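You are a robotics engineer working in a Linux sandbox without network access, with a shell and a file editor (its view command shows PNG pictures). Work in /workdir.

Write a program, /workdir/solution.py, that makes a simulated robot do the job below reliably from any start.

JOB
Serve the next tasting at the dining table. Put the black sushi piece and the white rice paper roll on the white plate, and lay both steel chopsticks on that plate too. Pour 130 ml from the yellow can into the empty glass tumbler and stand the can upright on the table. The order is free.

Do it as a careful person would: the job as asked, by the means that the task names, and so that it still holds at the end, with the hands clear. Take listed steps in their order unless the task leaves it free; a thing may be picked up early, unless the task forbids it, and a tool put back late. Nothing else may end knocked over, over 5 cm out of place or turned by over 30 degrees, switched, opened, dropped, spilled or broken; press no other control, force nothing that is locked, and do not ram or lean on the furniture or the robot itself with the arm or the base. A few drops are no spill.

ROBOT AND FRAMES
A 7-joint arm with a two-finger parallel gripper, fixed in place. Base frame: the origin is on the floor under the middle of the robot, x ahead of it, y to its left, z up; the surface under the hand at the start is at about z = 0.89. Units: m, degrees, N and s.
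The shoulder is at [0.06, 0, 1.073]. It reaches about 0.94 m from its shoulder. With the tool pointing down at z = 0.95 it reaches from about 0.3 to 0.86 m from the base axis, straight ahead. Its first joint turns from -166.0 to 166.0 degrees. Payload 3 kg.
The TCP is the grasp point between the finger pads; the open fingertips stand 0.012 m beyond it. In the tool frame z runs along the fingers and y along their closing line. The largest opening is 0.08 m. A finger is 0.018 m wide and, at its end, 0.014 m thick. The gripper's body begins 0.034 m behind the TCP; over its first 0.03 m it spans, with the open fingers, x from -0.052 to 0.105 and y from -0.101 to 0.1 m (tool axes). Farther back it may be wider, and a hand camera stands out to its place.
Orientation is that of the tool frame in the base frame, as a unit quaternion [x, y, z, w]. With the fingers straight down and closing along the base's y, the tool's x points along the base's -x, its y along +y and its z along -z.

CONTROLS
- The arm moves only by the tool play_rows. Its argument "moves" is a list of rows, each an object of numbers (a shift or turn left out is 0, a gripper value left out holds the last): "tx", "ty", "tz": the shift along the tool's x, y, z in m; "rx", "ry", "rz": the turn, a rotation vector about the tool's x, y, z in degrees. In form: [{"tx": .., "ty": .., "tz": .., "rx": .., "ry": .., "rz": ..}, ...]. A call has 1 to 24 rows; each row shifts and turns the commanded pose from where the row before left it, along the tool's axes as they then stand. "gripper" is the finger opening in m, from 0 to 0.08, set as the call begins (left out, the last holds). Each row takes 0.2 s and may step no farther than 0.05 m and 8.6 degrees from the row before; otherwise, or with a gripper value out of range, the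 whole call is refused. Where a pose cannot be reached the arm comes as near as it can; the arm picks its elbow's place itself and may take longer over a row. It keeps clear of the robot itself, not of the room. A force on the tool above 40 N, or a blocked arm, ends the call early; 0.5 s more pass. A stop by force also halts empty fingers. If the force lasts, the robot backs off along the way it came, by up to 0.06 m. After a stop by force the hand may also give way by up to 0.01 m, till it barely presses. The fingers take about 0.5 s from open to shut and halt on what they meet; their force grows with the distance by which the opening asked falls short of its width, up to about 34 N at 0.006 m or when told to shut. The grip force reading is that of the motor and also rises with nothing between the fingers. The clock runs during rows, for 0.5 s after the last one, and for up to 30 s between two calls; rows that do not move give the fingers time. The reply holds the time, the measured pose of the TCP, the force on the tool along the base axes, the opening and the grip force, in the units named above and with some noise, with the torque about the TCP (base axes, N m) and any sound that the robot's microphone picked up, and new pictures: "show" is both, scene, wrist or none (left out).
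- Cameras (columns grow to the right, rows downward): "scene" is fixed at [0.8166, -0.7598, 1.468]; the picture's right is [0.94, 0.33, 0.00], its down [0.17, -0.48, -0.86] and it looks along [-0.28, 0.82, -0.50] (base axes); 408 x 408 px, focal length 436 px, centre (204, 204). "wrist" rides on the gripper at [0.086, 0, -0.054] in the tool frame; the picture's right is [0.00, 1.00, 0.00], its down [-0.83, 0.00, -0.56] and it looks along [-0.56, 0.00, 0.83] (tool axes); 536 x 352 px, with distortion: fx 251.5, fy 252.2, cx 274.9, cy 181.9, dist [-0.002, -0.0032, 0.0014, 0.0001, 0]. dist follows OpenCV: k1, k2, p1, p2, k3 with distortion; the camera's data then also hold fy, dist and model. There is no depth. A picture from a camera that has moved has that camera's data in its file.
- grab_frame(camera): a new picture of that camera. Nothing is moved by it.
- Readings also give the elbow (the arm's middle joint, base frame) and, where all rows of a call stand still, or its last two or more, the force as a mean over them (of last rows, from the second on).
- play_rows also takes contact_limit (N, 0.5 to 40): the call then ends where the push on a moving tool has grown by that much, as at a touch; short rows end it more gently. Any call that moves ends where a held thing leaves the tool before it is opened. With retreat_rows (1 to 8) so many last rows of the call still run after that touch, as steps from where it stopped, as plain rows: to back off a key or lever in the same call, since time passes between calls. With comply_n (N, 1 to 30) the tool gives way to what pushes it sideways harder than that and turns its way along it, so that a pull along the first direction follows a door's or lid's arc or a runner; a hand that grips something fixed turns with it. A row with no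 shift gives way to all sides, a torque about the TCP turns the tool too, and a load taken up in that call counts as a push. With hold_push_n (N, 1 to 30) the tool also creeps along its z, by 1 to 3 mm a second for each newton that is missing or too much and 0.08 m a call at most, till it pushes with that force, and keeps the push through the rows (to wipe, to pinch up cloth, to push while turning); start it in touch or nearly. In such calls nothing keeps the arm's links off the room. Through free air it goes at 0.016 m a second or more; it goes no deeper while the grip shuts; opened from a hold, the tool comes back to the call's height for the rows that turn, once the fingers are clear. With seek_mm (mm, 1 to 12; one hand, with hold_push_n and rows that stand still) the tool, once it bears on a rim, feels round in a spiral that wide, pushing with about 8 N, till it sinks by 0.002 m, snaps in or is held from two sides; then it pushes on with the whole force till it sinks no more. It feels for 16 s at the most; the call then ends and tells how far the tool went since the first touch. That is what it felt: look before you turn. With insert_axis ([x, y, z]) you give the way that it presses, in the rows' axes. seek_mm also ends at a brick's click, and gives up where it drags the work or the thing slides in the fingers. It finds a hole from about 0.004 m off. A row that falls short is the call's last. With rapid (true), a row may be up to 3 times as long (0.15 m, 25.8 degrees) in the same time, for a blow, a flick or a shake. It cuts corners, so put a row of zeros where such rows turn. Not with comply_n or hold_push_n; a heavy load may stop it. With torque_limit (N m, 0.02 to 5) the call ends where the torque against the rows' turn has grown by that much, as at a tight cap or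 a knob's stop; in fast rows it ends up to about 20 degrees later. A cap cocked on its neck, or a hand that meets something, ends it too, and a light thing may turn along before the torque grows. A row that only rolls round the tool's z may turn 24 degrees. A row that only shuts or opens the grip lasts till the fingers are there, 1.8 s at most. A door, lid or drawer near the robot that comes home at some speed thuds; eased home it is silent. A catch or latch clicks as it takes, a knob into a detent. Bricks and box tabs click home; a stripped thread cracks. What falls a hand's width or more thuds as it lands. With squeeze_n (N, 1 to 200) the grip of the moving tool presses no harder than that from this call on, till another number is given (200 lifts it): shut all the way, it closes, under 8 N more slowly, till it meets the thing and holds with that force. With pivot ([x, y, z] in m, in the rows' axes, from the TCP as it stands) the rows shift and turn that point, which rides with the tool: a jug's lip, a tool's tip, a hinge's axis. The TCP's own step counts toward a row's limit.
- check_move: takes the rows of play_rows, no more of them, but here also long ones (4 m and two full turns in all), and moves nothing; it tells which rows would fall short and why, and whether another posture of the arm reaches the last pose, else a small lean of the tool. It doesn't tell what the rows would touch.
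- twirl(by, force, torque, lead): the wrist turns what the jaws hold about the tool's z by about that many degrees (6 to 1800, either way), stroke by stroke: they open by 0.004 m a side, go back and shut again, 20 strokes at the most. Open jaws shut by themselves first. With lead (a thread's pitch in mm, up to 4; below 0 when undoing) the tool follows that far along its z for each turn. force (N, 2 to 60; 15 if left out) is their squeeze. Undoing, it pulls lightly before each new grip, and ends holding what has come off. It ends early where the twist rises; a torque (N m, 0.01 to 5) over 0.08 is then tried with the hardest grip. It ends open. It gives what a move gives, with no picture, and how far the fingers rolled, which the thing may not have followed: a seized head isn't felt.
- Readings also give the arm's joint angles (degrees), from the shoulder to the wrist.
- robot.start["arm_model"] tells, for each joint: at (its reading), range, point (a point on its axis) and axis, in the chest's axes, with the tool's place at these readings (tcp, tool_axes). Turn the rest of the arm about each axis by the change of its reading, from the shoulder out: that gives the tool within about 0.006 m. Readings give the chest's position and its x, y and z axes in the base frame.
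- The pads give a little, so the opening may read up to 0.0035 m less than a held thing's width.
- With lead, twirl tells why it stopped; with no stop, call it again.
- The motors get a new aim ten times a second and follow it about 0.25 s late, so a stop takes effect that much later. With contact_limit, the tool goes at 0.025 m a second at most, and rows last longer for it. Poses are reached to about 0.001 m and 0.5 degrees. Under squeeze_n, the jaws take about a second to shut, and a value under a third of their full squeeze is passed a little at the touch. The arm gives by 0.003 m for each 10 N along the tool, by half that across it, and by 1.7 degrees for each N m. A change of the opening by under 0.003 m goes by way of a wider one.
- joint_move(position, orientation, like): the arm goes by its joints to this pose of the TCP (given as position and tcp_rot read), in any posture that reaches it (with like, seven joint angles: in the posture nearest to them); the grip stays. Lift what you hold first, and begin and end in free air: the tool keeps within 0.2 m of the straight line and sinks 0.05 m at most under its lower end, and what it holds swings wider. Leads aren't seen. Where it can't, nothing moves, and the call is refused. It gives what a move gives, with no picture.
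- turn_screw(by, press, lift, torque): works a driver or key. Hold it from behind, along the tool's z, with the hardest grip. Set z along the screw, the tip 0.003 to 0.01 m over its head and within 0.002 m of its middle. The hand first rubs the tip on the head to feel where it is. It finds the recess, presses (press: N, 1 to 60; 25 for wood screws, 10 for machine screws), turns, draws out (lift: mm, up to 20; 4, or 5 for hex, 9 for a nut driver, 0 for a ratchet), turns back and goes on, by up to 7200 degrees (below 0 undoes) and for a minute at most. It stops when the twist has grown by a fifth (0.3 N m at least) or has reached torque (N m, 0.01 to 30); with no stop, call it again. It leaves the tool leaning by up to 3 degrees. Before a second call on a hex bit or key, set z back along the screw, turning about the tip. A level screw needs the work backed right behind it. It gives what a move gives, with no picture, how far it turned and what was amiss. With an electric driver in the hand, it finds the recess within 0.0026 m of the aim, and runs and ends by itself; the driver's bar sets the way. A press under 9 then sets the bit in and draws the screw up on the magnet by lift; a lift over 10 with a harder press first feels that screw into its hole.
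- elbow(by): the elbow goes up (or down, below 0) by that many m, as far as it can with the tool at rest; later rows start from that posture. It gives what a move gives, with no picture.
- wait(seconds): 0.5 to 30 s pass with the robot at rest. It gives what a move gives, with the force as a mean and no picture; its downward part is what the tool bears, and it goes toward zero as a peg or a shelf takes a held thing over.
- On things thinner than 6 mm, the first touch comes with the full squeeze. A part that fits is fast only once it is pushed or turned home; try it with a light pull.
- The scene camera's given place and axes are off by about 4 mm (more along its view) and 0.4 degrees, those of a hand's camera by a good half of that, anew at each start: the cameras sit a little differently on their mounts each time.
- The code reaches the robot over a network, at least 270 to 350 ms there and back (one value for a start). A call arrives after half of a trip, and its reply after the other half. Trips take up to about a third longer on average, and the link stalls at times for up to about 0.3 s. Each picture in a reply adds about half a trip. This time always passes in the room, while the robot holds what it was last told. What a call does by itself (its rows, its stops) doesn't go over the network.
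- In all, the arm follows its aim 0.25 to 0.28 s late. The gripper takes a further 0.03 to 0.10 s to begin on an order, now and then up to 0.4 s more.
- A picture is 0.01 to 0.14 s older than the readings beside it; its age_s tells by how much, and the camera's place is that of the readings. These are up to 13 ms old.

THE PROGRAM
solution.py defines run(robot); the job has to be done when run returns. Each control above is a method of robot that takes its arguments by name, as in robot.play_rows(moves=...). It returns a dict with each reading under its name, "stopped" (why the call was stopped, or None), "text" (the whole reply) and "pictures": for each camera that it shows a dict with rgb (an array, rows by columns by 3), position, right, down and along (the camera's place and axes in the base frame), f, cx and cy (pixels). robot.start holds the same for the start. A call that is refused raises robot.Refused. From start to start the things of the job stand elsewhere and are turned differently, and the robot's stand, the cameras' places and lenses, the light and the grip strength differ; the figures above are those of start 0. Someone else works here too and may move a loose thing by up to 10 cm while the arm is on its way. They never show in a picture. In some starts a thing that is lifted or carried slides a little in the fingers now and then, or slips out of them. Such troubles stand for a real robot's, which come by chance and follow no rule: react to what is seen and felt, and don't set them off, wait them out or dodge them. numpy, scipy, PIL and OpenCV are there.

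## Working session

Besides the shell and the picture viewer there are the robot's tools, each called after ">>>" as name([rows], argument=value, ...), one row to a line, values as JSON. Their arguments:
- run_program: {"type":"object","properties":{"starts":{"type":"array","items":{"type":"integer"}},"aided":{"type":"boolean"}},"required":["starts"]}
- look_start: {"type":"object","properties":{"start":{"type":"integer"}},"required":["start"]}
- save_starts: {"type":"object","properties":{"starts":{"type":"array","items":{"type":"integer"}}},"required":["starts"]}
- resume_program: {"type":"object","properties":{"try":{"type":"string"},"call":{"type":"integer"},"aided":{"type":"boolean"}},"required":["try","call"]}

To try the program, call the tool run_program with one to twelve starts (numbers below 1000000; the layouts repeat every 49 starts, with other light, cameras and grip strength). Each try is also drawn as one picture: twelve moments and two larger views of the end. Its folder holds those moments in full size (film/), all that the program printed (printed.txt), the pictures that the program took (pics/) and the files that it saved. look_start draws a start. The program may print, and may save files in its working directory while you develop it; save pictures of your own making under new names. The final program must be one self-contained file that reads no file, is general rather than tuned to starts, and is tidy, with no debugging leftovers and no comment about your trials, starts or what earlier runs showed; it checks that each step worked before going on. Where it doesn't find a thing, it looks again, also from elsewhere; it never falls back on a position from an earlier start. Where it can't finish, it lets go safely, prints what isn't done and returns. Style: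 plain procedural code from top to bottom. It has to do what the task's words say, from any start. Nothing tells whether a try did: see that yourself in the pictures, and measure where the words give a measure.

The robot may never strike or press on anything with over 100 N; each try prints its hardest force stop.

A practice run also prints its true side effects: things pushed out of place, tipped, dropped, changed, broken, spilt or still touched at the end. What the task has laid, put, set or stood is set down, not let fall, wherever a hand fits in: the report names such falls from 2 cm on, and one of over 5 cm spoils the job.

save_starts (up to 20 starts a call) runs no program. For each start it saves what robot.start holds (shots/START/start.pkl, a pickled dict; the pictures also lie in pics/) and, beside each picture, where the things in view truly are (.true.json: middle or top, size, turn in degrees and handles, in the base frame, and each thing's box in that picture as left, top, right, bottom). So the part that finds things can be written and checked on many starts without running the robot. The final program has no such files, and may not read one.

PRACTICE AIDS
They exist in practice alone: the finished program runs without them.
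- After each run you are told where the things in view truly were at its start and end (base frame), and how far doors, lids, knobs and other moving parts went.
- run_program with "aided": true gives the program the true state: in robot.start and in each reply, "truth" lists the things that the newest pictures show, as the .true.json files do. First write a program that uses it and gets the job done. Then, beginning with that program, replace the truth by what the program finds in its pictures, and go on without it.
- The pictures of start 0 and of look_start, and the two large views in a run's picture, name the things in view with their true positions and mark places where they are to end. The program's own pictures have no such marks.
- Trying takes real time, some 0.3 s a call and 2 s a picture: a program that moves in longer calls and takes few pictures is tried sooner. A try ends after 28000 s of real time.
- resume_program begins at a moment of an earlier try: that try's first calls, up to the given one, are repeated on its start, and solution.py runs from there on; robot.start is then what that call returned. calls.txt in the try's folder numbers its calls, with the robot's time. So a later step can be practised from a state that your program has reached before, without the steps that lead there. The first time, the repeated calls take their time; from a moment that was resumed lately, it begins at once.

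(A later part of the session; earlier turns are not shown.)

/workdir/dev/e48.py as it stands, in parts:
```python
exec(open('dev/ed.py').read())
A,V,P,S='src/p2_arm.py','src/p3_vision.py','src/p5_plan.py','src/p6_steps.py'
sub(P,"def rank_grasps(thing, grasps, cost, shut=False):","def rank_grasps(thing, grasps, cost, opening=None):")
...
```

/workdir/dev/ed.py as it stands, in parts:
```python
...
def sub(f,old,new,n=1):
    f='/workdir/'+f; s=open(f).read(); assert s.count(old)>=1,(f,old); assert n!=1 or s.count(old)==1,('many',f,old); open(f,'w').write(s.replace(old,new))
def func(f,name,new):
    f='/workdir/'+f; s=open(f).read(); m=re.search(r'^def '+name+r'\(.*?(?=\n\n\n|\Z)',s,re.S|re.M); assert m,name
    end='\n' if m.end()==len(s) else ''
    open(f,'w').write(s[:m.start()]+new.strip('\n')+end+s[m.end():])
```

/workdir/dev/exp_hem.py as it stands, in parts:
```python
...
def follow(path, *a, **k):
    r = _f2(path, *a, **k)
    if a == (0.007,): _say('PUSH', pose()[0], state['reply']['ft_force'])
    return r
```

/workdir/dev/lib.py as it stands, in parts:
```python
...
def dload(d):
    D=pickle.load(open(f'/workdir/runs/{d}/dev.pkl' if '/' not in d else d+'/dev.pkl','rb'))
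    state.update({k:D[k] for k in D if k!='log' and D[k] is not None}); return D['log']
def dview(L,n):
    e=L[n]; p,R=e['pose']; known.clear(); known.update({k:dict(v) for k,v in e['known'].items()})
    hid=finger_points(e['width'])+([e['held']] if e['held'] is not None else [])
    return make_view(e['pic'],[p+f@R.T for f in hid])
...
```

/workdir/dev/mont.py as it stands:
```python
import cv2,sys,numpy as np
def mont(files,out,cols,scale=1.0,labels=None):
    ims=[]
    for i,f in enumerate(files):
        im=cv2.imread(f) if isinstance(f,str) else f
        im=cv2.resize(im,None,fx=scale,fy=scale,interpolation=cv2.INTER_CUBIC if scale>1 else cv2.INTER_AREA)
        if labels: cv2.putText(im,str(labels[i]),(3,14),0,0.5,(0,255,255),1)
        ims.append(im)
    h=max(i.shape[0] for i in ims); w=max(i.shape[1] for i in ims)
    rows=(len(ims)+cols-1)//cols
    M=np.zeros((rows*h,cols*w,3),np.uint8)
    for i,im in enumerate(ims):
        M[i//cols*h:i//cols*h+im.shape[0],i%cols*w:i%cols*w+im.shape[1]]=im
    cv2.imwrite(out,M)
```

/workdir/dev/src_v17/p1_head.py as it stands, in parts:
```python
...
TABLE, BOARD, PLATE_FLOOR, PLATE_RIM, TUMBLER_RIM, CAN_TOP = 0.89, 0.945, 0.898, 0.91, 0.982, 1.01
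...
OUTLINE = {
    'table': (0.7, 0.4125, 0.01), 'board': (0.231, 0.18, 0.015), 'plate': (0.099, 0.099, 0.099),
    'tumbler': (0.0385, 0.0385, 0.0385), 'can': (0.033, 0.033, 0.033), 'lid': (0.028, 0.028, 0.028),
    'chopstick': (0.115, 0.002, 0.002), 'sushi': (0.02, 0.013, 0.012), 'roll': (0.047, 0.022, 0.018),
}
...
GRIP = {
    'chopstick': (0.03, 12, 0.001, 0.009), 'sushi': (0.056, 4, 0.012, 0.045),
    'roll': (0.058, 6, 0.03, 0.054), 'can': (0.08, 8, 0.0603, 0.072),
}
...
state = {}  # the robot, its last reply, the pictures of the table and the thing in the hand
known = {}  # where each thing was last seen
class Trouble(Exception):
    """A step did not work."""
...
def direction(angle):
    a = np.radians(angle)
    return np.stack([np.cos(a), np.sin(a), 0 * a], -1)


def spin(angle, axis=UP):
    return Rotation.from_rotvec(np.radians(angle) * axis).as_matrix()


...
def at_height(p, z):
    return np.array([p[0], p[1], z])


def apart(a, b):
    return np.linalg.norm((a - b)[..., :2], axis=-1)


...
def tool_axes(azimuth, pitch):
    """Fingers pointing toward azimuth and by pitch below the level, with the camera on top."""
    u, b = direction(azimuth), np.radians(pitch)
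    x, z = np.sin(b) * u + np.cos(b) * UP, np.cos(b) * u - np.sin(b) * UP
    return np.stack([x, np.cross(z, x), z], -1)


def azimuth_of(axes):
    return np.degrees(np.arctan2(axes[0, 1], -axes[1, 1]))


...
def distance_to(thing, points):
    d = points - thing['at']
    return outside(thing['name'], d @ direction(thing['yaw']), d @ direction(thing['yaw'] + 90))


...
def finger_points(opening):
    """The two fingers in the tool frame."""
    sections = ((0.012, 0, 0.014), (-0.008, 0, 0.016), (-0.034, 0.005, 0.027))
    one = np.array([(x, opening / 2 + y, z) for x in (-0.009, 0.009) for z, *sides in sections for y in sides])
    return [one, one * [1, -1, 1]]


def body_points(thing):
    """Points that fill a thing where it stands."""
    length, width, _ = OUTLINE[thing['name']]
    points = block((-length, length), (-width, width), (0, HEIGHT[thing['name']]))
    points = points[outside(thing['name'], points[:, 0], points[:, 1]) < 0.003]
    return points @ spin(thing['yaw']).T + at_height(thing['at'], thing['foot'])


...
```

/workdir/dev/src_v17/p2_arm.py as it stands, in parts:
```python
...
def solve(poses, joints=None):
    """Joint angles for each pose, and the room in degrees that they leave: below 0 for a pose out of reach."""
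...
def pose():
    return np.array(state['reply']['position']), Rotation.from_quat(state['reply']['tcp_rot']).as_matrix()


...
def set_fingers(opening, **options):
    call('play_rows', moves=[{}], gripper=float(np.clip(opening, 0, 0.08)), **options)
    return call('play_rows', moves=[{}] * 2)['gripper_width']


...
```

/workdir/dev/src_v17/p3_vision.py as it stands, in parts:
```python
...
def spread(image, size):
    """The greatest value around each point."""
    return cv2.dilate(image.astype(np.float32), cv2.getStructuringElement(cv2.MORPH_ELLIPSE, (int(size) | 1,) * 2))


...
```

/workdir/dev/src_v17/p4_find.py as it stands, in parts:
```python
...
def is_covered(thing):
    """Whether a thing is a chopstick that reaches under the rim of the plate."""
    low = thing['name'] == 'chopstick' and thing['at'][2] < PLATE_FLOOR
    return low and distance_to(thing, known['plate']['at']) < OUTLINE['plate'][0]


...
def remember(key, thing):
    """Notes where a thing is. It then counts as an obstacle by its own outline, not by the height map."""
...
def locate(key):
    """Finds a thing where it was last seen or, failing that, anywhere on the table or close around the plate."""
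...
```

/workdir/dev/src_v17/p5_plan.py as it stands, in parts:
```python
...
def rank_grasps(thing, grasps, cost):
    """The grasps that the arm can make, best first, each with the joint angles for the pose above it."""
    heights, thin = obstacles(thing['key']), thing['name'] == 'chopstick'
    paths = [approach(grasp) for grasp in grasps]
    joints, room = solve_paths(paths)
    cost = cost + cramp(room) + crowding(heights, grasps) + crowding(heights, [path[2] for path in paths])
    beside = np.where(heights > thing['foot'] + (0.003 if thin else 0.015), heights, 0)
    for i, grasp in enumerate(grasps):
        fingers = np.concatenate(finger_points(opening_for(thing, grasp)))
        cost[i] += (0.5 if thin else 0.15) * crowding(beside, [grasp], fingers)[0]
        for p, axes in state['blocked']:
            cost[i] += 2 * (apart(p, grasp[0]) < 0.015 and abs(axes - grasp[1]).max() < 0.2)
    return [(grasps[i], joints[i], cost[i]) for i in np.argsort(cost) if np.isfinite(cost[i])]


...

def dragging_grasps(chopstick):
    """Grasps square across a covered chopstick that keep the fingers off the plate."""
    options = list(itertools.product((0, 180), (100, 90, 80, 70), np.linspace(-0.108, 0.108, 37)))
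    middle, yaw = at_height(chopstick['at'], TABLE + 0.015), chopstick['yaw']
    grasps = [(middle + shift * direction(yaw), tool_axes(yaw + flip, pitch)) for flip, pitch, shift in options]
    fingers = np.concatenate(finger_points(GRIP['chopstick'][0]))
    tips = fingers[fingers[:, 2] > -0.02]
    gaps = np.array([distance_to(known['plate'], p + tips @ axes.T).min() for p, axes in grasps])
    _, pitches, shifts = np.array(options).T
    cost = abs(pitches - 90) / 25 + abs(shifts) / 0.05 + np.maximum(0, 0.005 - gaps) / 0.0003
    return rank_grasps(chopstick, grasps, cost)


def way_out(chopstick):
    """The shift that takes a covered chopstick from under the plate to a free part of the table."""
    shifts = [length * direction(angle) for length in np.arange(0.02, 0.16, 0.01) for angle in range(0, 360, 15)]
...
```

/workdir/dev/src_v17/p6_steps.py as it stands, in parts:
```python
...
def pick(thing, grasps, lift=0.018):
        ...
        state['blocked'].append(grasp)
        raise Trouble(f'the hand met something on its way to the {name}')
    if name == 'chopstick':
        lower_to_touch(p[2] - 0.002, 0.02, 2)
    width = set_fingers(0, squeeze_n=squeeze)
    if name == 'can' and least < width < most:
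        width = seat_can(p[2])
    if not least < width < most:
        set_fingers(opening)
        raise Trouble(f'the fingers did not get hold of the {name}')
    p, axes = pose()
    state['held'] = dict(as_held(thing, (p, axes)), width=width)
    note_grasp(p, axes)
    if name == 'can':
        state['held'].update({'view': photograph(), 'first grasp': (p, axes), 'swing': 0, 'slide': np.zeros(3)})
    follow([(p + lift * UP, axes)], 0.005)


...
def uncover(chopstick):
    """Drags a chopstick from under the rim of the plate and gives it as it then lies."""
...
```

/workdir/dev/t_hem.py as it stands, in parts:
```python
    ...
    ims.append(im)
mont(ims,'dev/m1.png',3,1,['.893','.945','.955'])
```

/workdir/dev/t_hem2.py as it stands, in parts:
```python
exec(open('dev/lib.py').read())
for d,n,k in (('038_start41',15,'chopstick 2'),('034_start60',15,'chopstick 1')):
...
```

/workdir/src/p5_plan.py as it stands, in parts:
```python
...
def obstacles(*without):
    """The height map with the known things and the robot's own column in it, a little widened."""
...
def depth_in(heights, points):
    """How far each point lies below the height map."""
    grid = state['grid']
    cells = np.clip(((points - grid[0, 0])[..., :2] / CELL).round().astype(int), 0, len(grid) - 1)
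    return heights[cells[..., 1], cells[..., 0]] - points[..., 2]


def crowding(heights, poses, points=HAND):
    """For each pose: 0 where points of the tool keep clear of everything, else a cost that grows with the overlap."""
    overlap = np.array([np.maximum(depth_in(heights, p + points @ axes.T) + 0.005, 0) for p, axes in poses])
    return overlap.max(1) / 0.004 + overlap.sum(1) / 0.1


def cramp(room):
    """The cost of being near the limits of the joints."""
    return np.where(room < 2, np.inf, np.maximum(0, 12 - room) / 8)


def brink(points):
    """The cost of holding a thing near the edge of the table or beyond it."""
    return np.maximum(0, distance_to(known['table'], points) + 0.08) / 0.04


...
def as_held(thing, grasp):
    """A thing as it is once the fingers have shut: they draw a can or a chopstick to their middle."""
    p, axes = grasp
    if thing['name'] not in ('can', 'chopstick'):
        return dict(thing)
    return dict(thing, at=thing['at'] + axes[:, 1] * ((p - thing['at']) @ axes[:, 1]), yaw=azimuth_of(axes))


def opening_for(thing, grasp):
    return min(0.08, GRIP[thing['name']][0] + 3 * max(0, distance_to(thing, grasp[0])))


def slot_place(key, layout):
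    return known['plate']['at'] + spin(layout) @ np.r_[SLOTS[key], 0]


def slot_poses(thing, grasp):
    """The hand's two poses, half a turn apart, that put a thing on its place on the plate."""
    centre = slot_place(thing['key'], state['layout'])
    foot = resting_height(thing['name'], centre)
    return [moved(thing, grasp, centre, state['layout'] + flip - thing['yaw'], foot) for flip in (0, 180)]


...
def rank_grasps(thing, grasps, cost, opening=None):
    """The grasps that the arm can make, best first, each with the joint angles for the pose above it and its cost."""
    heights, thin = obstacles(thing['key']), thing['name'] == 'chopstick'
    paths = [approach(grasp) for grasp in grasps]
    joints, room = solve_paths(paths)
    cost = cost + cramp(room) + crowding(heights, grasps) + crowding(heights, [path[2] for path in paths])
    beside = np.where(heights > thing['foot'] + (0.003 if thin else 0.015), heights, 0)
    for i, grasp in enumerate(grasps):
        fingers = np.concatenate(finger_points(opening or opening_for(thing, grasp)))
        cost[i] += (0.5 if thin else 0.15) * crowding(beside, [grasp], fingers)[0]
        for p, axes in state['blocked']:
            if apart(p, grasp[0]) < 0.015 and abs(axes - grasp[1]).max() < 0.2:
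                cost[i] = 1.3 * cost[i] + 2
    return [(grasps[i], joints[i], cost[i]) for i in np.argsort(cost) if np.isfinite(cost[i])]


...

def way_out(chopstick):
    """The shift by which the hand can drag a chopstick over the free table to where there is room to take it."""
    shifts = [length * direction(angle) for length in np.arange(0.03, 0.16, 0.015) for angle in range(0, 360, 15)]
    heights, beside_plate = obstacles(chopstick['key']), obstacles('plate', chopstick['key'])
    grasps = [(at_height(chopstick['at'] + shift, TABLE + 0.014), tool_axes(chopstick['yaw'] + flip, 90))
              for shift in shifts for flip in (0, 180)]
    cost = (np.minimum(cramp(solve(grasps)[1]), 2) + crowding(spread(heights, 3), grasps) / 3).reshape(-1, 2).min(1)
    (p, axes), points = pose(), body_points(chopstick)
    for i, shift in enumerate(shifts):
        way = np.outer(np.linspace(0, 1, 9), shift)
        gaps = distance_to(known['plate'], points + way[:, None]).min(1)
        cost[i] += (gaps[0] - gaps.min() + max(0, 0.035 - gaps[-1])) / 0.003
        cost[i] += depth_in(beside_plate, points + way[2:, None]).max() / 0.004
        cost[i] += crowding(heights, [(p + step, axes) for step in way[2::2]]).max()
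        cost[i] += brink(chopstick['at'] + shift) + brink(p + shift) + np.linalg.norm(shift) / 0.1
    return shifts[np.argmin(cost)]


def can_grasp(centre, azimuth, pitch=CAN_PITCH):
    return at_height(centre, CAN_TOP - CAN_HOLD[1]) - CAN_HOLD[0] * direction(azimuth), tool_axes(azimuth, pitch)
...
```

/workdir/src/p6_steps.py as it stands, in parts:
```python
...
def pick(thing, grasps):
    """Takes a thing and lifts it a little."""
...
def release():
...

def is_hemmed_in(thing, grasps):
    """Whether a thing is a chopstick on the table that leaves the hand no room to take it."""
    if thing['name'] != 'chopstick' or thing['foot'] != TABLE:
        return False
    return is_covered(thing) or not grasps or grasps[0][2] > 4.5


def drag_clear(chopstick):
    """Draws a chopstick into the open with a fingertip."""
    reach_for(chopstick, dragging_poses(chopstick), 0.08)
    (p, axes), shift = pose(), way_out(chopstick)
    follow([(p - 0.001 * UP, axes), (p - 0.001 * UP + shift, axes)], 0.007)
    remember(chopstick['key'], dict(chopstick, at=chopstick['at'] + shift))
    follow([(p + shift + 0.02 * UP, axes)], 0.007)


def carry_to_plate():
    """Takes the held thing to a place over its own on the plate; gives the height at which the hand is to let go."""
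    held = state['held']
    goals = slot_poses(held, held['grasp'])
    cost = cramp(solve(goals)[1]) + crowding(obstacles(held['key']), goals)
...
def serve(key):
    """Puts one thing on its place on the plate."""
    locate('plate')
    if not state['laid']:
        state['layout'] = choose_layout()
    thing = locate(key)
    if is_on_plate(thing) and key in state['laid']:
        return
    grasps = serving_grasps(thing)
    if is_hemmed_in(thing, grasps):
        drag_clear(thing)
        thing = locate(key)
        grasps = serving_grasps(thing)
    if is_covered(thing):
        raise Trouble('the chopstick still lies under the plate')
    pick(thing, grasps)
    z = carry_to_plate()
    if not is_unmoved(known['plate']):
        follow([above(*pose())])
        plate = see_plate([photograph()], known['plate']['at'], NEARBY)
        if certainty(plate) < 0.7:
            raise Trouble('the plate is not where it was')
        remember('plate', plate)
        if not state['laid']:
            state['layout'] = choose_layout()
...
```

```bash
cd /workdir; ls runs/037_start41 runs/037_start41/pics runs/037_start41/film runs/039_start41 runs/039_start41/pics; cat runs/037_start41/printed.txt; sed -n 55,110p runs/037_start41/calls.txt | cut -c1-200
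```

```text
runs/037_start41:
calls.txt
film
film.png
pics
printed.txt
solution.py

runs/037_start41/film:
00_0s.png
01_47s.png
02_89s.png
03_137s.png
04_196s.png
05_280s.png
06_352s.png
07_519s.png
08_761s.png
09_1014s.png
10_1193s.png
11_1347s.png

runs/037_start41/pics:
000_scene.json
000_scene.png
000_wrist.json
000_wrist.png
005_wrist.json
005_wrist.png
007_wrist.json
007_wrist.png
009_wrist.json
009_wrist.png
012_wrist.json
012_wrist.png
014_wrist.json
014_wrist.png
016_wrist.json
016_wrist.png
019_wrist.json
019_wrist.png
021_wrist.json
021_wrist.png
024_wrist.json
024_wrist.png
027_wrist.json
027_wrist.png
029_wrist.json
029_wrist.png
034_wrist.json
034_wrist.png
037_wrist.json
037_wrist.png
039_wrist.json
039_wrist.png
042_wrist.json
042_wrist.png
047_wrist.json
047_wrist.png
064_wrist.json
064_wrist.png
076_wrist.json
076_wrist.png
079_wrist.json
079_wrist.png
083_wrist.json
083_wrist.png
086_wrist.json
086_wrist.png
088_wrist.json
088_wrist.png
091_wrist.json
091_wrist.png
096_wrist.json
096_wrist.png
113_wrist.json
113_wrist.png
115_wrist.json
115_wrist.png
117_wrist.json
117_wrist.png
120_wrist.json
120_wrist.png
123_wrist.json
123_wrist.png
125_wrist.json
125_wrist.png
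130_wrist.json
130_wrist.png
139_wrist.json
139_wrist.png
141_wrist.json
141_wrist.png
143_wrist.json
143_wrist.png
145_wrist.json
145_wrist.png
150_wrist.json
150_wrist.png
159_wrist.json
159_wrist.png
161_wrist.json
161_wrist.png
164_wrist.json
164_wrist.png
166_wrist.json
166_wrist.png
171_wrist.json
171_wrist.png
180_wrist.json
180_wrist.png
182_wrist.json
182_wrist.png
184_wrist.json
184_wrist.png
186_wrist.json
186_wrist.png
191_wrist.json
191_wrist.png
199_wrist.json
199_wrist.png
202_wrist.json
202_wrist.png
204_wrist.json
204_wrist.png
206_wrist.json
206_wrist.png
210_wrist.json
210_wrist.png
223_wrist.json
223_wrist.png
234_wrist.json
234_wrist.png
236_wrist.json
236_wrist.png
240_wrist.json
240_wrist.png
242_wrist.json
242_wrist.png
244_wrist.json
244_wrist.png
246_wrist.json
246_wrist.png
251_wrist.json
251_wrist.png
263_wrist.json
263_wrist.png
274_wrist.json
274_wrist.png
276_wrist.json
276_wrist.png
280_wrist.json
280_wrist.png
282_wrist.json
282_wrist.png
284_wrist.json
284_wrist.png
286_wrist.json
286_wrist.png
291_wrist.json
291_wrist.png
301_wrist.json
301_wrist.png
308_wrist.json
308_wrist.png
309_wrist.json
309_wrist.png
316_wrist.json
316_wrist.png
317_wrist.json
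317_wrist.png
320_wrist.json
320_wrist.png
323_wrist.json
323_wrist.png
327_wrist.json
327_wrist.png
330_wrist.json
330_wrist.png
333_wrist.json
333_wrist.png
337_wrist.json
337_wrist.png
345_wrist.json
345_wrist.png
352_wrist.json
352_wrist.png
360_wrist.json
360_wrist.png
362_wrist.json
362_wrist.png
366_wrist.json
366_wrist.png
376_wrist.json
376_wrist.png
378_wrist.json
378_wrist.png
382_wrist.json
382_wrist.png
384_wrist.json
384_wrist.png
386_wrist.json
386_wrist.png
388_wrist.json
388_wrist.png
393_wrist.json
393_wrist.png
395_wrist.json
395_wrist.png
397_wrist.json
397_wrist.png
399_wrist.json
399_wrist.png
403_wrist.json
403_wrist.png
411_wrist.json
411_wrist.png
413_wrist.json
413_wrist.png
415_wrist.json
415_wrist.png
417_wrist.json
417_wrist.png
422_wrist.json
422_wrist.png
430_wrist.json
430_wrist.png
432_wrist.json
432_wrist.png
434_wrist.json
434_wrist.png
436_wrist.json
436_wrist.png
440_wrist.json
440_wrist.png
448_wrist.json
448_wrist.png
450_wrist.json
450_wrist.png
452_wrist.json
452_wrist.png
455_wrist.json
455_wrist.png
459_wrist.json
459_wrist.png
467_wrist.json
467_wrist.png
469_wrist.json
469_wrist.png
471_wrist.json
471_wrist.png
473_wrist.json
473_wrist.png
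477_wrist.json
477_wrist.png
485_wrist.json
485_wrist.png
488_wrist.json
488_wrist.png
490_wrist.json
490_wrist.png
492_wrist.json
492_wrist.png
496_wrist.json
496_wrist.png
498_wrist.json
498_wrist.png
500_wrist.json
500_wrist.png
502_wrist.json
502_wrist.png

runs/039_start41:
calls.txt
dev.pkl
film
film.png
log.txt
pics
printed.txt
solution.py

runs/039_start41/pics:
117_wrist.json
117_wrist.png
121_wrist.json
121_wrist.png
123_wrist.json
123_wrist.png
126_wrist.json
126_wrist.png
128_wrist.json
128_wrist.png
130_wrist.json
130_wrist.png
132_wrist.json
132_wrist.png
135_wrist.json
135_wrist.png
137_wrist.json
137_wrist.png
139_wrist.json
139_wrist.png
141_wrist.json
141_wrist.png
144_wrist.json
144_wrist.png
149_wrist.json
149_wrist.png
151_wrist.json
151_wrist.png
153_wrist.json
153_wrist.png
156_wrist.json
156_wrist.png
161_wrist.json
161_wrist.png
166_wrist.json
166_wrist.png
169_wrist.json
169_wrist.png
171_wrist.json
171_wrist.png
173_wrist.json
173_wrist.png
188_wrist.json
188_wrist.png
190_wrist.json
190_wrist.png
193_wrist.json
193_wrist.png
195_wrist.json
195_wrist.png
207_wrist.json
207_wrist.png
209_wrist.json
209_wrist.png
211_wrist.json
211_wrist.png
214_wrist.json
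214_wrist.png
218_wrist.json
218_wrist.png
229_wrist.json
229_wrist.png
231_wrist.json
231_wrist.png
234_wrist.json
234_wrist.png
236_wrist.json
236_wrist.png
240_wrist.json
240_wrist.png
Trouble: the fingers did not get hold of the chopstick.
Trouble: the hand met something on its way to the chopstick.
Trouble: the hand met something on its way to the chopstick.
Trouble: the hand met something on its way to the chopstick.
Trouble: the hand met something on its way to the chopstick.
Trouble: the hand met something on its way to the chopstick.
Trouble: the hand met something on its way to the chopstick.
Trouble: the hand met something on its way to the chopstick.
Trouble: the hand met something on its way to the chopstick.
Trouble: the hand met something on its way to the chopstick.
Not done: putting chopstick 2 on the plate (the hand met something on its way to the chopstick).
Poured 131 ml by weight.
55 117.9 s play_rows
56 120.5 s play_rows
57 122.1 s play_rows
58 123.5 s play_rows
59 125.2 s joint_move
60 125.6 s grab_frame
61 128.4 s joint_move
62 128.9 s grab_frame
63 131.8 s play_rows
64 133.0 s play_rows
65 134.4 s joint_move
66 134.8 s grab_frame
67 137.3 s joint_move
68 137.7 s grab_frame
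69 140.7 s joint_move
70 141.0 s grab_frame
71 146.9 s joint_move
72 147.3 s grab_frame
73 153.6 s joint_move
74 154.1 s check_move
75 157.2 s play_rows
76 157.7 s grab_frame
77 160.5 s play_rows
78 161.8 s play_rows
79 165.9 s play_rows
80 167.2 s play_rows
81 170.1 s play_rows
82 175.0 s play_rows
83 176.3 s play_rows
84 177.7 s play_rows
85 179.0 s play_rows
86 182.0 s play_rows
87 183.1 s play_rows
88 184.3 s play_rows
89 186.3 s joint_move
90 186.6 s grab_frame
91 189.3 s joint_move
92 189.7 s grab_frame
93 192.2 s joint_move
94 192.6 s grab_frame
95 196.5 s joint_move
96 196.8 s grab_frame
97 208.3 s joint_move
98 208.7 s grab_frame
99 210.0 s joint_move
100 210.3 s grab_frame
101 218.8 s joint_move
102 219.2 s check_move
103 222.2 s play_rows
104 222.6 s grab_frame
105 225.5 s play_rows
106 227.0 s play_rows
107 228.2 s play_rows
108 230.7 s play_rows
109 231.7 s play_rows
110 233.0 s play_rows
```

View /workdir/runs/039_start41/film.png

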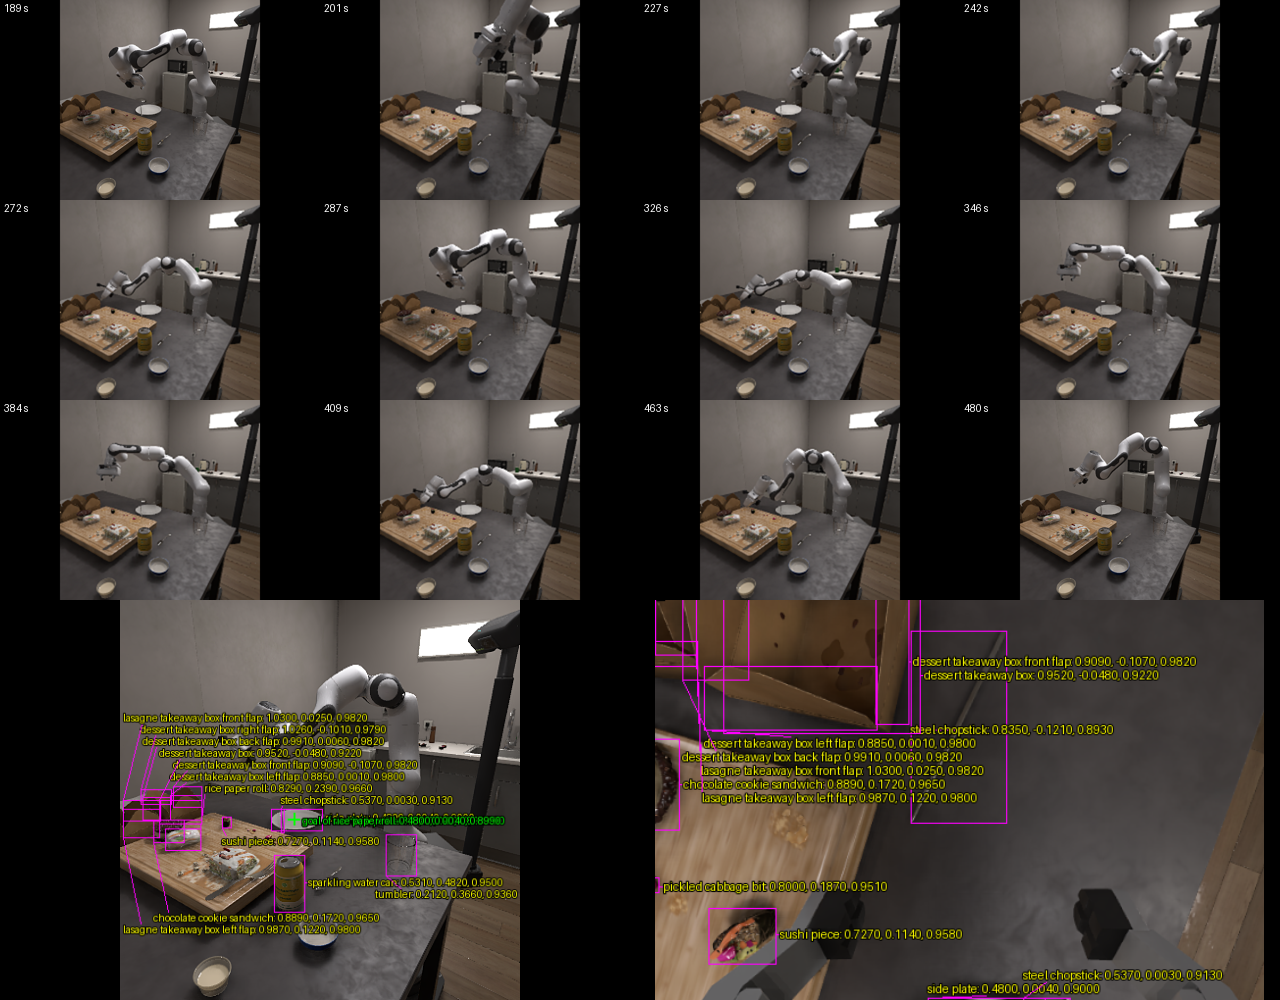

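```bash
cd /workdir; cat runs/039_start41/log.txt | cut -c1-220 | tail -70; cat > dev/t_hem3.py <<'EOF'
exec(open('dev/lib.py').read())
L=dload('039_start41')
ims=[]
for n in range(11,len(L)):
    im=L[n]['pic']['rgb'][:,:,::-1].copy(); cv2.putText(im,str(n),(5,25),0,0.9,(0,0,255),2); ims.append(cv2.resize(im,(402,264)))
while len(ims)%4: ims.append(0*ims[0])
cv2.imwrite('dev/m1.png',np.vstack([np.hstack(ims[i:i+4]) for i in range(0,min(20,len(ims)),4)]))
EOF
python dev/t_hem3.py
```

```text
 214.1    see_plate [8v n7] plate [0.4807 0.0051] yaw 0 sc 0.66
 226.6    see_plate [8v n10] plate [0.4805 0.0036] yaw 0 sc 0.70
 226.6    see_tumbler [8v n10] tumbler [0.2123 0.3668] yaw 0 sc 0.59
 226.6    see_can [8v n10] can [0.5326 0.4818] yaw 0 sc 0.45
 226.6    see_chopstick [8v n10] chopstick [0.5392 0.0048] yaw 89 sc 0.46
 226.6    see_chopstick [8v n10] chopstick [ 0.8319 -0.0781] yaw 132 sc 0.43
 226.6    see_sushi [8v n10] sushi [0.726  0.1155] yaw 90 sc 1.12
 226.6    see_roll [8v n10] roll [0.8272 0.2384] yaw 35 sc 1.08
 226.6 learn_table -> None [0.4233 0.1028 1.1159] 0.079 
 248.1    see_plate [2v n12] plate [0.4804 0.0035] yaw 0 sc 0.82
 248.1 locate plate -> plate [0.4804 0.0035] yaw 0 sc 0.82 [0.5778 0.0617 1.1159] 0.079 
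 248.1 choose_layout -> 270.4956335570465 [0.5778 0.0617 1.1159] 0.079 
 257.3    see_chopstick [2v n14] chopstick [ 0.8348 -0.0828] yaw 131 sc 0.73
 257.3 locate chopstick 2 -> chopstick 2 [ 0.8348 -0.0828] yaw 131 sc 0.73 [ 0.8    -0.1676  1.12  ] 0.079 
 257.3 serving_grasps 450 ([0.787, -0.056, 0.907], 55, 160, 54.55)
 257.3 dragging_poses 857 ([0.898, -0.204, 0.911], 48, 190, 2.84)
 272.2    see_chopstick [1v n15] chopstick [ 0.8296 -0.0882] yaw 131 sc 0.14
 272.2    see_chopstick [1v n15] chopstick [ 0.8643 -0.1303] yaw 134 sc 0.16
 272.2 is_unmoved chopstick 2 [ 0.8348 -0.0828] yaw 131 sc 0.73 -> False [ 0.8545 -0.2012  0.9583] 0.079 
 272.2 TROUBLE in drag_clear the chopstick may have been moved [ 0.8545 -0.2012  0.9583] 0.079
 287.1    see_plate [2v n17] plate [0.4804 0.0035] yaw 0 sc 0.81
 287.1 locate plate -> plate [0.4804 0.0035] yaw 0 sc 0.81 [0.5592 0.0841 1.1155] 0.079 
 287.1 choose_layout -> 270.48643710513187 [0.5592 0.0841 1.1155] 0.079 
 295.9    see_chopstick [2v n19] chopstick [ 0.8348 -0.0828] yaw 131 sc 0.75
 295.9 locate chopstick 2 -> chopstick 2 [ 0.8348 -0.0828] yaw 131 sc 0.75 [ 0.8009 -0.1706  1.1196] 0.079 
 295.9 serving_grasps 450 ([0.787, -0.056, 0.907], 55, 160, 54.55)
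 295.9 dragging_poses 857 ([0.898, -0.204, 0.911], 48, 190, 2.84)
 321.1 lower_to_touch 0.908947305182035 0.02 2 -> None [ 0.897  -0.2036  0.9101] 0.079 
 321.1 way_out chopstick 2 [ 0.8348 -0.0828] yaw 131 sc 0.75 -> [-0.   -0.12  0.  ] [ 0.897  -0.2036  0.9101] 0.079 
 326.1 PUSH [ 0.8954 -0.3232  0.9094] [-0.5, -0.4, -0.2]
 327.7 PUSH [ 0.8977 -0.3242  0.9302] [-0.2, -1.3, 0.4]
 327.7 drag_clear chopstick 2 [ 0.8348 -0.0828] yaw 131 sc 0.75 -> None [ 0.8977 -0.3242  0.9302] 0.079 
 335.7    see_chopstick [2v n21] chopstick [ 0.8347 -0.0857] yaw 131 sc 0.79
 335.7    see_chopstick [1v n21] chopstick [ 0.8378 -0.089 ] yaw 131 sc 0.69
 335.7    see_chopstick [1v n21] chopstick [ 0.8334 -0.0844] yaw 131 sc 0.81
 347.8    see_chopstick [2v n23] chopstick [ 0.8362 -0.087 ] yaw 131 sc 0.82
 347.8 locate chopstick 2 -> chopstick 2 [ 0.8362 -0.087 ] yaw 131 sc 0.82 [ 0.7776 -0.16    1.1197] 0.079 
 347.8 serving_grasps 446 ([0.789, -0.06, 0.907], 55, 161, 52.9)
 364.1 TROUBLE in pick the hand met something on its way to the chopstick [ 0.754  -0.0449  0.96  ] 0.0787
 374.9    see_plate [2v n25] plate [0.4804 0.0034] yaw 0 sc 0.81
 374.9 locate plate -> plate [0.4804 0.0034] yaw 0 sc 0.81 [0.5594 0.084  1.1154] 0.0793 
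 374.9 choose_layout -> 270.4822118733296 [0.5594 0.084  1.1154] 0.0793 
 384.1    see_chopstick [2v n27] chopstick [ 0.8366 -0.0882] yaw 131 sc 0.77
 384.1 locate chopstick 2 -> chopstick 2 [ 0.8366 -0.0882] yaw 131 sc 0.77 [ 0.8016 -0.1742  1.1202] 0.0793 
 384.1 serving_grasps 440 ([0.797, -0.043, 0.907], 55, 159, 64.37)
 384.1 dragging_poses 841 ([0.886, -0.179, 0.911], 48, 203, 2.04)
 399.2    see_chopstick [1v n28] chopstick [ 0.8367 -0.0923] yaw 128 sc 0.56
 399.2    see_chopstick [1v n28] chopstick [ 0.8488 -0.1076] yaw 128 sc 0.57
 399.2 is_unmoved chopstick 2 [ 0.8366 -0.0882] yaw 131 sc 0.77 -> True [ 0.8418 -0.1852  0.9594] 0.0793 
 413.1 lower_to_touch 0.908947305182035 0.02 2 -> None [ 0.8866 -0.1802  0.9095] 0.0793 
 413.1 way_out chopstick 2 [ 0.8366 -0.0882] yaw 131 sc 0.77 -> [-0.    -0.105  0.   ] [ 0.8866 -0.1802  0.9095] 0.0793 
 417.7 PUSH [ 0.8877 -0.2838  0.9088] [-0.1, 0.2, 0.0]
 419.5 PUSH [ 0.8864 -0.2857  0.9312] [-0.3, -0.3, 0.3]
 419.5 drag_clear chopstick 2 [ 0.8366 -0.0882] yaw 131 sc 0.77 -> None [ 0.8864 -0.2857  0.9312] 0.0793 
 428.0    see_chopstick [2v n30] chopstick [ 0.8349 -0.1214] yaw 130 sc 0.77
 428.0    see_chopstick [1v n30] chopstick [ 0.8351 -0.1214] yaw 131 sc 0.77
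 428.0    see_chopstick [1v n30] chopstick [ 0.8335 -0.12  ] yaw 130 sc 0.78
 441.5    see_chopstick [2v n32] chopstick [ 0.8366 -0.1229] yaw 131 sc 0.81
 441.5 locate chopstick 2 -> chopstick 2 [ 0.8366 -0.1229] yaw 131 sc 0.81 [ 0.7747 -0.1933  1.1192] 0.0793 
 441.5 serving_grasps 423 ([0.789, -0.096, 0.907], 55, 163, 57.11)
 454.7    see_chopstick [1v n33] chopstick [ 0.8341 -0.1218] yaw 130 sc 0.67
 454.7    see_chopstick [1v n33] chopstick [ 0.8141 -0.0977] yaw 130 sc 0.68
 454.7 is_unmoved chopstick 2 [ 0.8366 -0.1229] yaw 131 sc 0.81 -> True [ 0.7569 -0.0799  0.9598] 0.0793 
 466.1 lower_to_touch 0.9049920124586274 0.02 2 -> None [ 0.7803 -0.093   0.9251] 0.0793 
 474.9 TROUBLE in pick the fingers did not get hold of the chopstick [ 0.7811 -0.0931  0.9253] 0.0789
```

View /workdir/dev/m1.png

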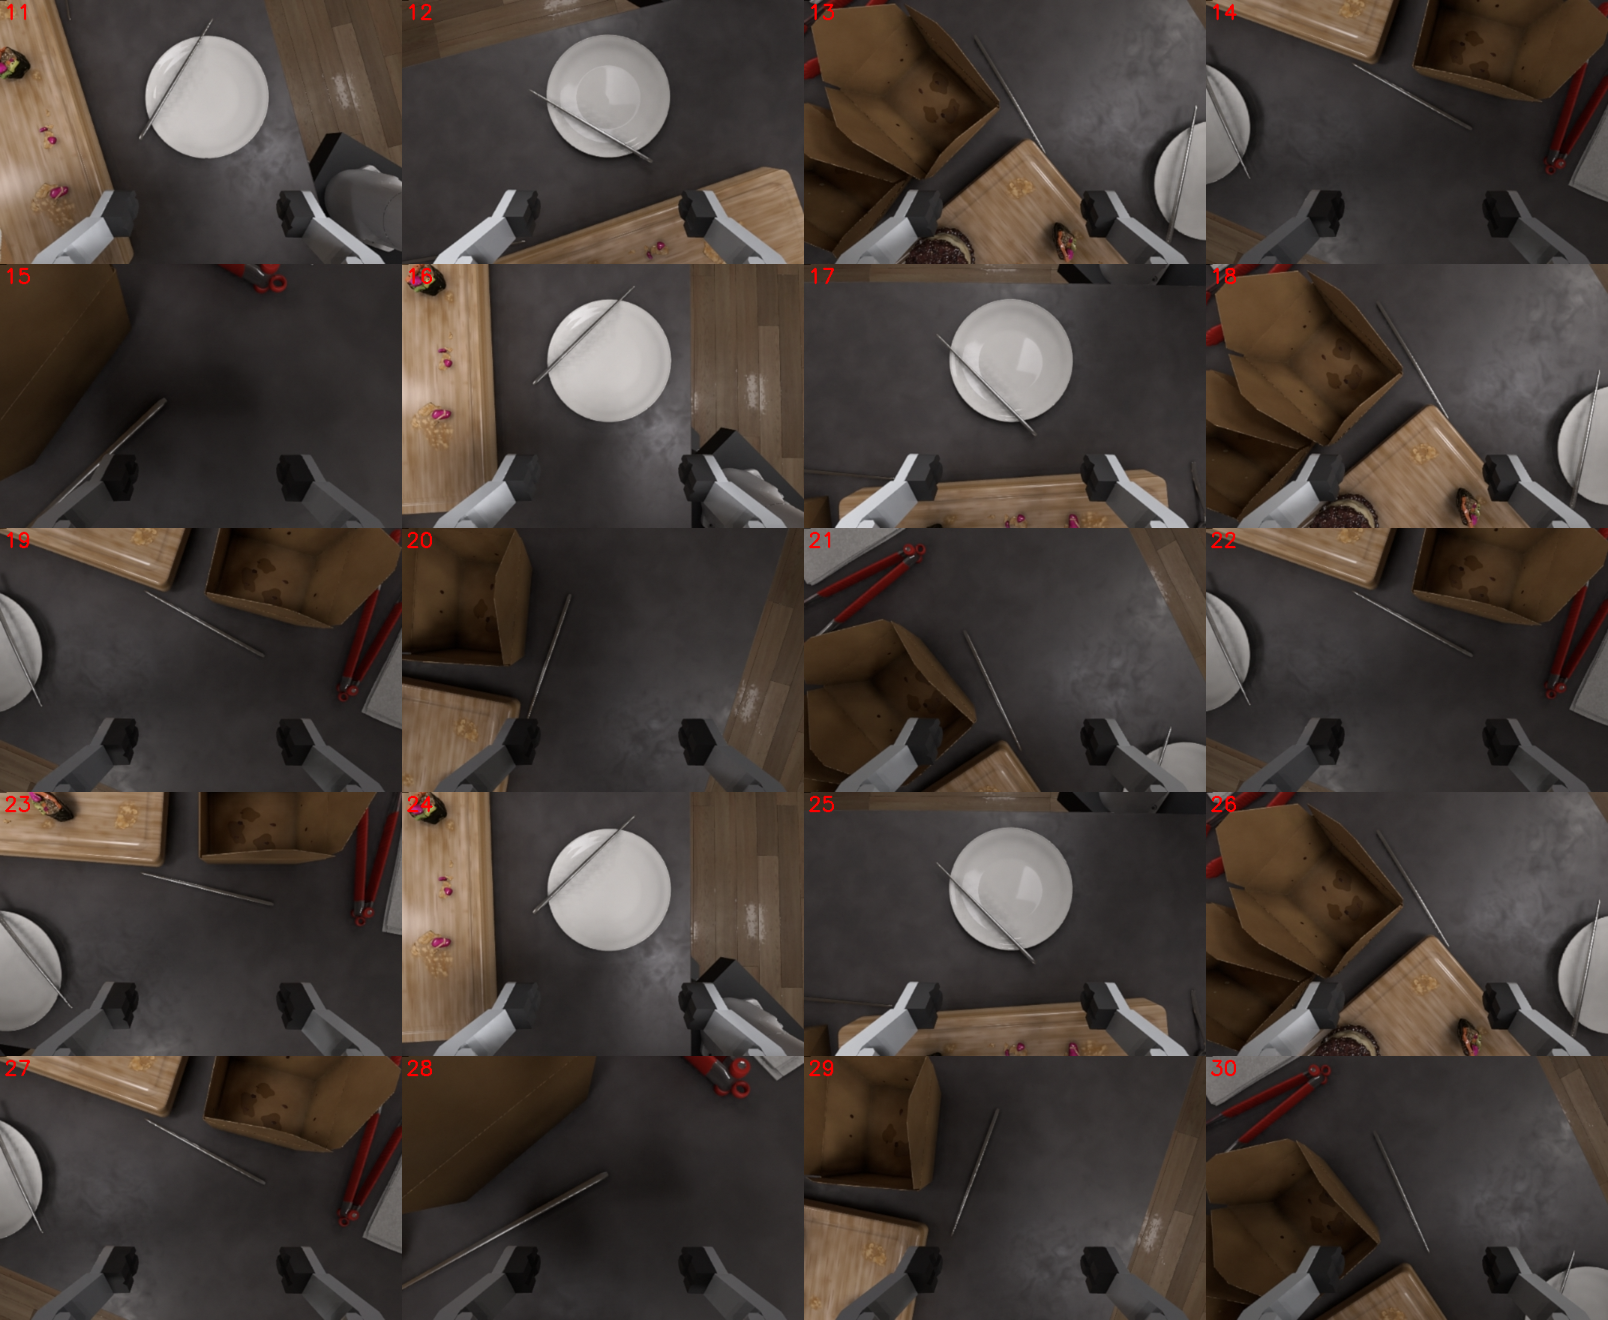

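```bash
cd /workdir; cp -r src dev/src_v18_fingertip; cp dev/src_v17/* src/
grep -h -B1 "serving_grasps" runs/0{2[5-9],3[0-5]}*/log.txt | grep -A1 "locate chopstick" | grep serving_grasps | awk '{print $NF}' | tr -d ')' | sort -n | tail -25 | tr '\n' ' '; echo
cat > dev/e50.py <<'EOF'
exec(open('/workdir/dev/ed.py').read())
P='src/p5_plan.py'; S='src/p6_steps.py'
sub(P,'each with the joint angles for the pose above it."""','each with the joint angles for the pose above it and its cost."""')
sub(P,'''            cost[i] += 2 * (apart(p, grasp[0]) < 0.015 and abs(axes - grasp[1]).max() < 0.2)
''','''            if apart(p, grasp[0]) < 0.015 and abs(axes - grasp[1]).max() < 0.2:
                cost[i] = 1.3 * cost[i] + 2
''')
func(P,'serving_grasps','''
def grasps_across(thing, lift, *choices):
    """Grasps across a long thing, and how awkward each is. Where room is short, the hand leans, rolls, takes hold
    off the middle, or comes down aside of the thing or askew to it; the choices tell by how much it may."""
    along, grasps, cost = direction(thing['yaw']), [], []
    for flip, pitch, roll, shift, aside, skew in itertools.product((0, 180), *choices):
        axes = spin(roll, along) @ tool_axes(thing['yaw'] + flip + skew, pitch)
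        tips = -(np.concatenate(finger_points(GRIP[thing['name']][0])) @ axes[2]).min()
        p = thing['at'] + shift * along + aside * (1 - abs(skew) / 100) * axes[:, 1]
        grasps.append((at_height(p, thing['foot'] + max(tips + 0.002, 0.012 + lift)), axes))
        off_middle = shift / OUTLINE[thing['name']][0]
        cost.append(abs(pitch - 90) / 25 + abs(roll) / 14 + 9 * off_middle ** 2 + abs(aside) / 0.05 + abs(skew) / 35)
    return grasps, np.array(cost)


def serving_grasps(thing):
    """Grasps of a chopstick or a piece of food from which it can also be put on the plate."""
    shifts = np.linspace(-0.06, 0.06, 7)
    grasps, cost = grasps_across(thing, *{
        'chopstick': (0.002, (100, 90, 80, 70, 62, 55), (0,), shifts, (0, -0.027, 0.027), (0, -25, 25)),
        'sushi': (0.005, (100, 90, 80, 70, 60), (0, -10, 10, -18, 18), (0,), (0,), (0,)),
        'roll': (0.013, (100, 90, 80, 72, 65, 58), (0, -8, 8, -16, 16), (0, -0.012, 0.012), (0,), (0,)),
    }[thing['name']])
    places = [p for grasp in grasps for p in slot_poses(as_held(thing, grasp), grasp)]
    placing = cramp(solve(places)[1]) + crowding(obstacles(thing['key']), places)
    return rank_grasps(thing, grasps, cost + placing.reshape(-1, 2).min(1))
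''')
func(P,'dragging_grasps','''
def dragging_grasps(chopstick):
    """Grasps all along a chopstick that keep the fingers off the plate and do not swing it into anything."""
    choices = (100, 90, 72, 55), (0,), np.linspace(-0.105, 0.105, 29), (0, -0.027, 0.027), (0, -25, 25, -45, 45)
    grasps, cost = grasps_across(chopstick, 0.003, *choices)
    plate, heights = known['plate'], obstacles('plate', chopstick['key'])
    for i, (p, axes) in enumerate(grasps):
        fingers = np.concatenate(finger_points(opening_for(chopstick, (p, axes))))
        gap = distance_to(plate, p + fingers[fingers[:, 2] > -0.02] @ axes.T).min()
        swung = as_held(chopstick, (p, axes))
        deeper = min(distance_to(chopstick, plate['at']), OUTLINE['plate'][0]) - distance_to(swung, plate['at'])
        cost[i] += max(0, 0.005 - gap) / 0.0002 + max(0, deeper) / 0.002
        cost[i] += depth_in(heights, body_points(swung)).max() / 0.01
    return rank_grasps(chopstick, grasps, cost)
''')
func(P,'way_out','''
def way_out(chopstick):
    """The shift by which the held chopstick can be dragged over the free table to where there is room to take it."""
    shifts = [length * direction(angle) for length in np.arange(0.01, 0.17, 0.015) for angle in range(0, 360, 15)]
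    heights, beside_plate = obstacles(chopstick['key']), obstacles('plate', chopstick['key'])
    grasps = [(at_height(chopstick['at'] + shift, TABLE + 0.014), tool_axes(chopstick['yaw'] + flip, 90))
              for shift in shifts for flip in (0, 180)]
    cost = (np.minimum(cramp(solve(grasps)[1]), 2) + crowding(spread(heights, 3), grasps) / 3).reshape(-1, 2).min(1)
    (p, axes), points = pose(), body_points(chopstick)
    cost += np.minimum(cramp(solve([(p + shift, axes) for shift in shifts])[1]), 50)
    for i, shift in enumerate(shifts):
        way = np.outer(np.linspace(0, 1, 9), shift)
        gaps = distance_to(known['plate'], points + way[:, None]).min(1)
        cost[i] += (max(0, min(gaps[0], 0.01) - gaps.min()) + max(0, 0.035 - gaps[-1])) / 0.003
        cost[i] += depth_in(beside_plate, points + way[2:, None]).max() / 0.004
        cost[i] += crowding(heights, [(p + step, axes) for step in way[2::2]]).max()
        cost[i] += brink(chopstick['at'] + shift) + np.linalg.norm(shift) / 0.1
    return shifts[np.argmin(cost)]
''')
func(P,'opening_for','''
def opening_for(thing, grasp):
    """How wide the fingers open on the way in: wider where they come down aside of a chopstick or askew to it."""
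    p, axes = grasp
    askew = abs(axes[:, 1] @ direction(thing['yaw'])) if thing['name'] == 'chopstick' else 0
    return min(0.08, GRIP[thing['name']][0] + 3 * max(0, distance_to(thing, p)) + 0.04 * askew ** 2)
''')
sub(S,'''        set_fingers(opening)
        raise Trouble(f'the fingers did''','''        if pose()[0][2] > near[2] + 0.004:
            state['blocked'].append(grasp)
        set_fingers(opening)
        raise Trouble(f'the fingers did''')
func(S,'uncover','''
def is_hemmed_in(thing, grasps):
    """Whether a thing is a chopstick on the table that leaves the hand no room to take it."""
    if thing['name'] != 'chopstick' or thing['foot'] != TABLE:
        return False
    return is_covered(thing) or not grasps or grasps[0][2] > 4.5


def drag_clear(chopstick):
    """Drags a chopstick into the open and gives it as it then lies."""
    pick(chopstick, dragging_grasps(chopstick), 0.002)
    held, (p, axes) = state['held'], pose()
    follow([(p + way_out(held), axes)], 0.003, contact_limit=3)
    remember(held['key'], dict(chopstick, at=held['at'] + at_height(pose()[0] - p, 0), yaw=held['yaw']))
    release()
    chopstick = locate(held['key'])
    if is_covered(chopstick):
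        raise Trouble('the chopstick still lies under the plate')
    return chopstick
''')
sub(S,'''    if is_covered(thing):
        thing = uncover(thing)
    pick(thing, serving_grasps(thing))
''','''    grasps = serving_grasps(thing)
    if is_hemmed_in(thing, grasps):
        thing = drag_clear(thing)
        grasps = serving_grasps(thing)
    pick(thing, grasps)
''')
EOF
python dev/e50.py; sed -i 's/dragging_poses/dragging_grasps/g' dev/shim.py
cat > dev/t_hem2.py <<'EOF'
exec(open('dev/lib.py').read())
for d,n,k in (('039_start41',15,'chopstick 2'),('034_start60',15,'chopstick 1')):
    L=dload(d); dview(L,n); st=known[k]; print(st['at'],st['yaw'],known['plate']['at'])
    t=time.time(); R=dragging_grasps(st); print(time.time()-t,len(R))
    for g,j,c in R[:6]: print(g[0],'pitch',round(float(np.degrees(np.arcsin(-g[1][2,2])))),'az',round(azimuth_of(g[1])),'shift',round((g[0]-st['at'])@direction(st['yaw']),3),'open',round(opening_for(st,g),3),round(c,2), crowding(obstacles(k),[g]))
    g=R[0][0]; state['reply']=dict(position=g[0],tcp_rot=Rotation.from_matrix(g[1]).as_quat()); t=time.time(); h=as_held(st,g); print(h['at'],h['yaw'],way_out(h),time.time()-t)
EOF
python dev/t_hem2.py
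```

```text
0.0 0.0 0.0 0.0 0.0 0.0 0.0 0.0 0.0 0.0 0.0 0.0 0.0 0.04 0.04 0.27 1.34 1.44 2.33 4.78 7.98 19.14 19.31 19.31 19.39 
[ 0.8348 -0.0828  0.893 ] 130.95000000000002 [0.4804 0.0035 0.91  ]
2.666597843170166 2027
[ 0.7554 -0.0326  0.9062] pitch 72 az -49 shift 0.09 open 0.08 24.66 [8.5758]
[ 0.7603 -0.0382  0.9062] pitch 72 az -49 shift 0.082 open 0.08 25.74 [10.5364]
[ 0.7505 -0.0269  0.905 ] pitch 90 az -49 shift 0.098 open 0.08 26.29 [10.0511]
[ 0.7505 -0.0269  0.905 ] pitch 90 az 131 shift 0.098 open 0.08 26.5 [10.2622]
[ 0.7554 -0.0326  0.9054] pitch 80 az 131 shift 0.09 open 0.08 26.51 [10.7208]
[ 0.7505 -0.0269  0.9054] pitch 80 az 131 shift 0.098 open 0.08 27.41 [10.6652]
[ 0.8144 -0.1005  0.893 ] -49.04999999999997 [-0.0919 -0.0919  0.    ] 0.2037813663482666
[0.6276 0.0015 0.893 ] 39.150000000000006 [0.5796 0.0492 0.91  ]
2.809798240661621 3253
[0.709  0.0678 0.9054] pitch 80 az -141 shift 0.105 open 0.03 9.16 [0.]
[0.709  0.0678 0.9062] pitch 72 az 39 shift 0.105 open 0.03 9.46 [0.]
[0.7261 0.0468 0.905 ] pitch 90 az -141 shift 0.105 open 0.08 9.81 [0.]
[0.7261 0.0468 0.9054] pitch 80 az -141 shift 0.105 open 0.08 10.27 [0.]
[0.709  0.0678 0.905 ] pitch 90 az -141 shift 0.105 open 0.03 10.45 [0.]
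[0.709  0.0678 0.9062] pitch 72 az -141 shift 0.105 open 0.03 10.6 [0.]
[0.6276 0.0015 0.893 ] -140.85 [ 0.035  -0.0606  0.    ] 0.24016070365905762
```

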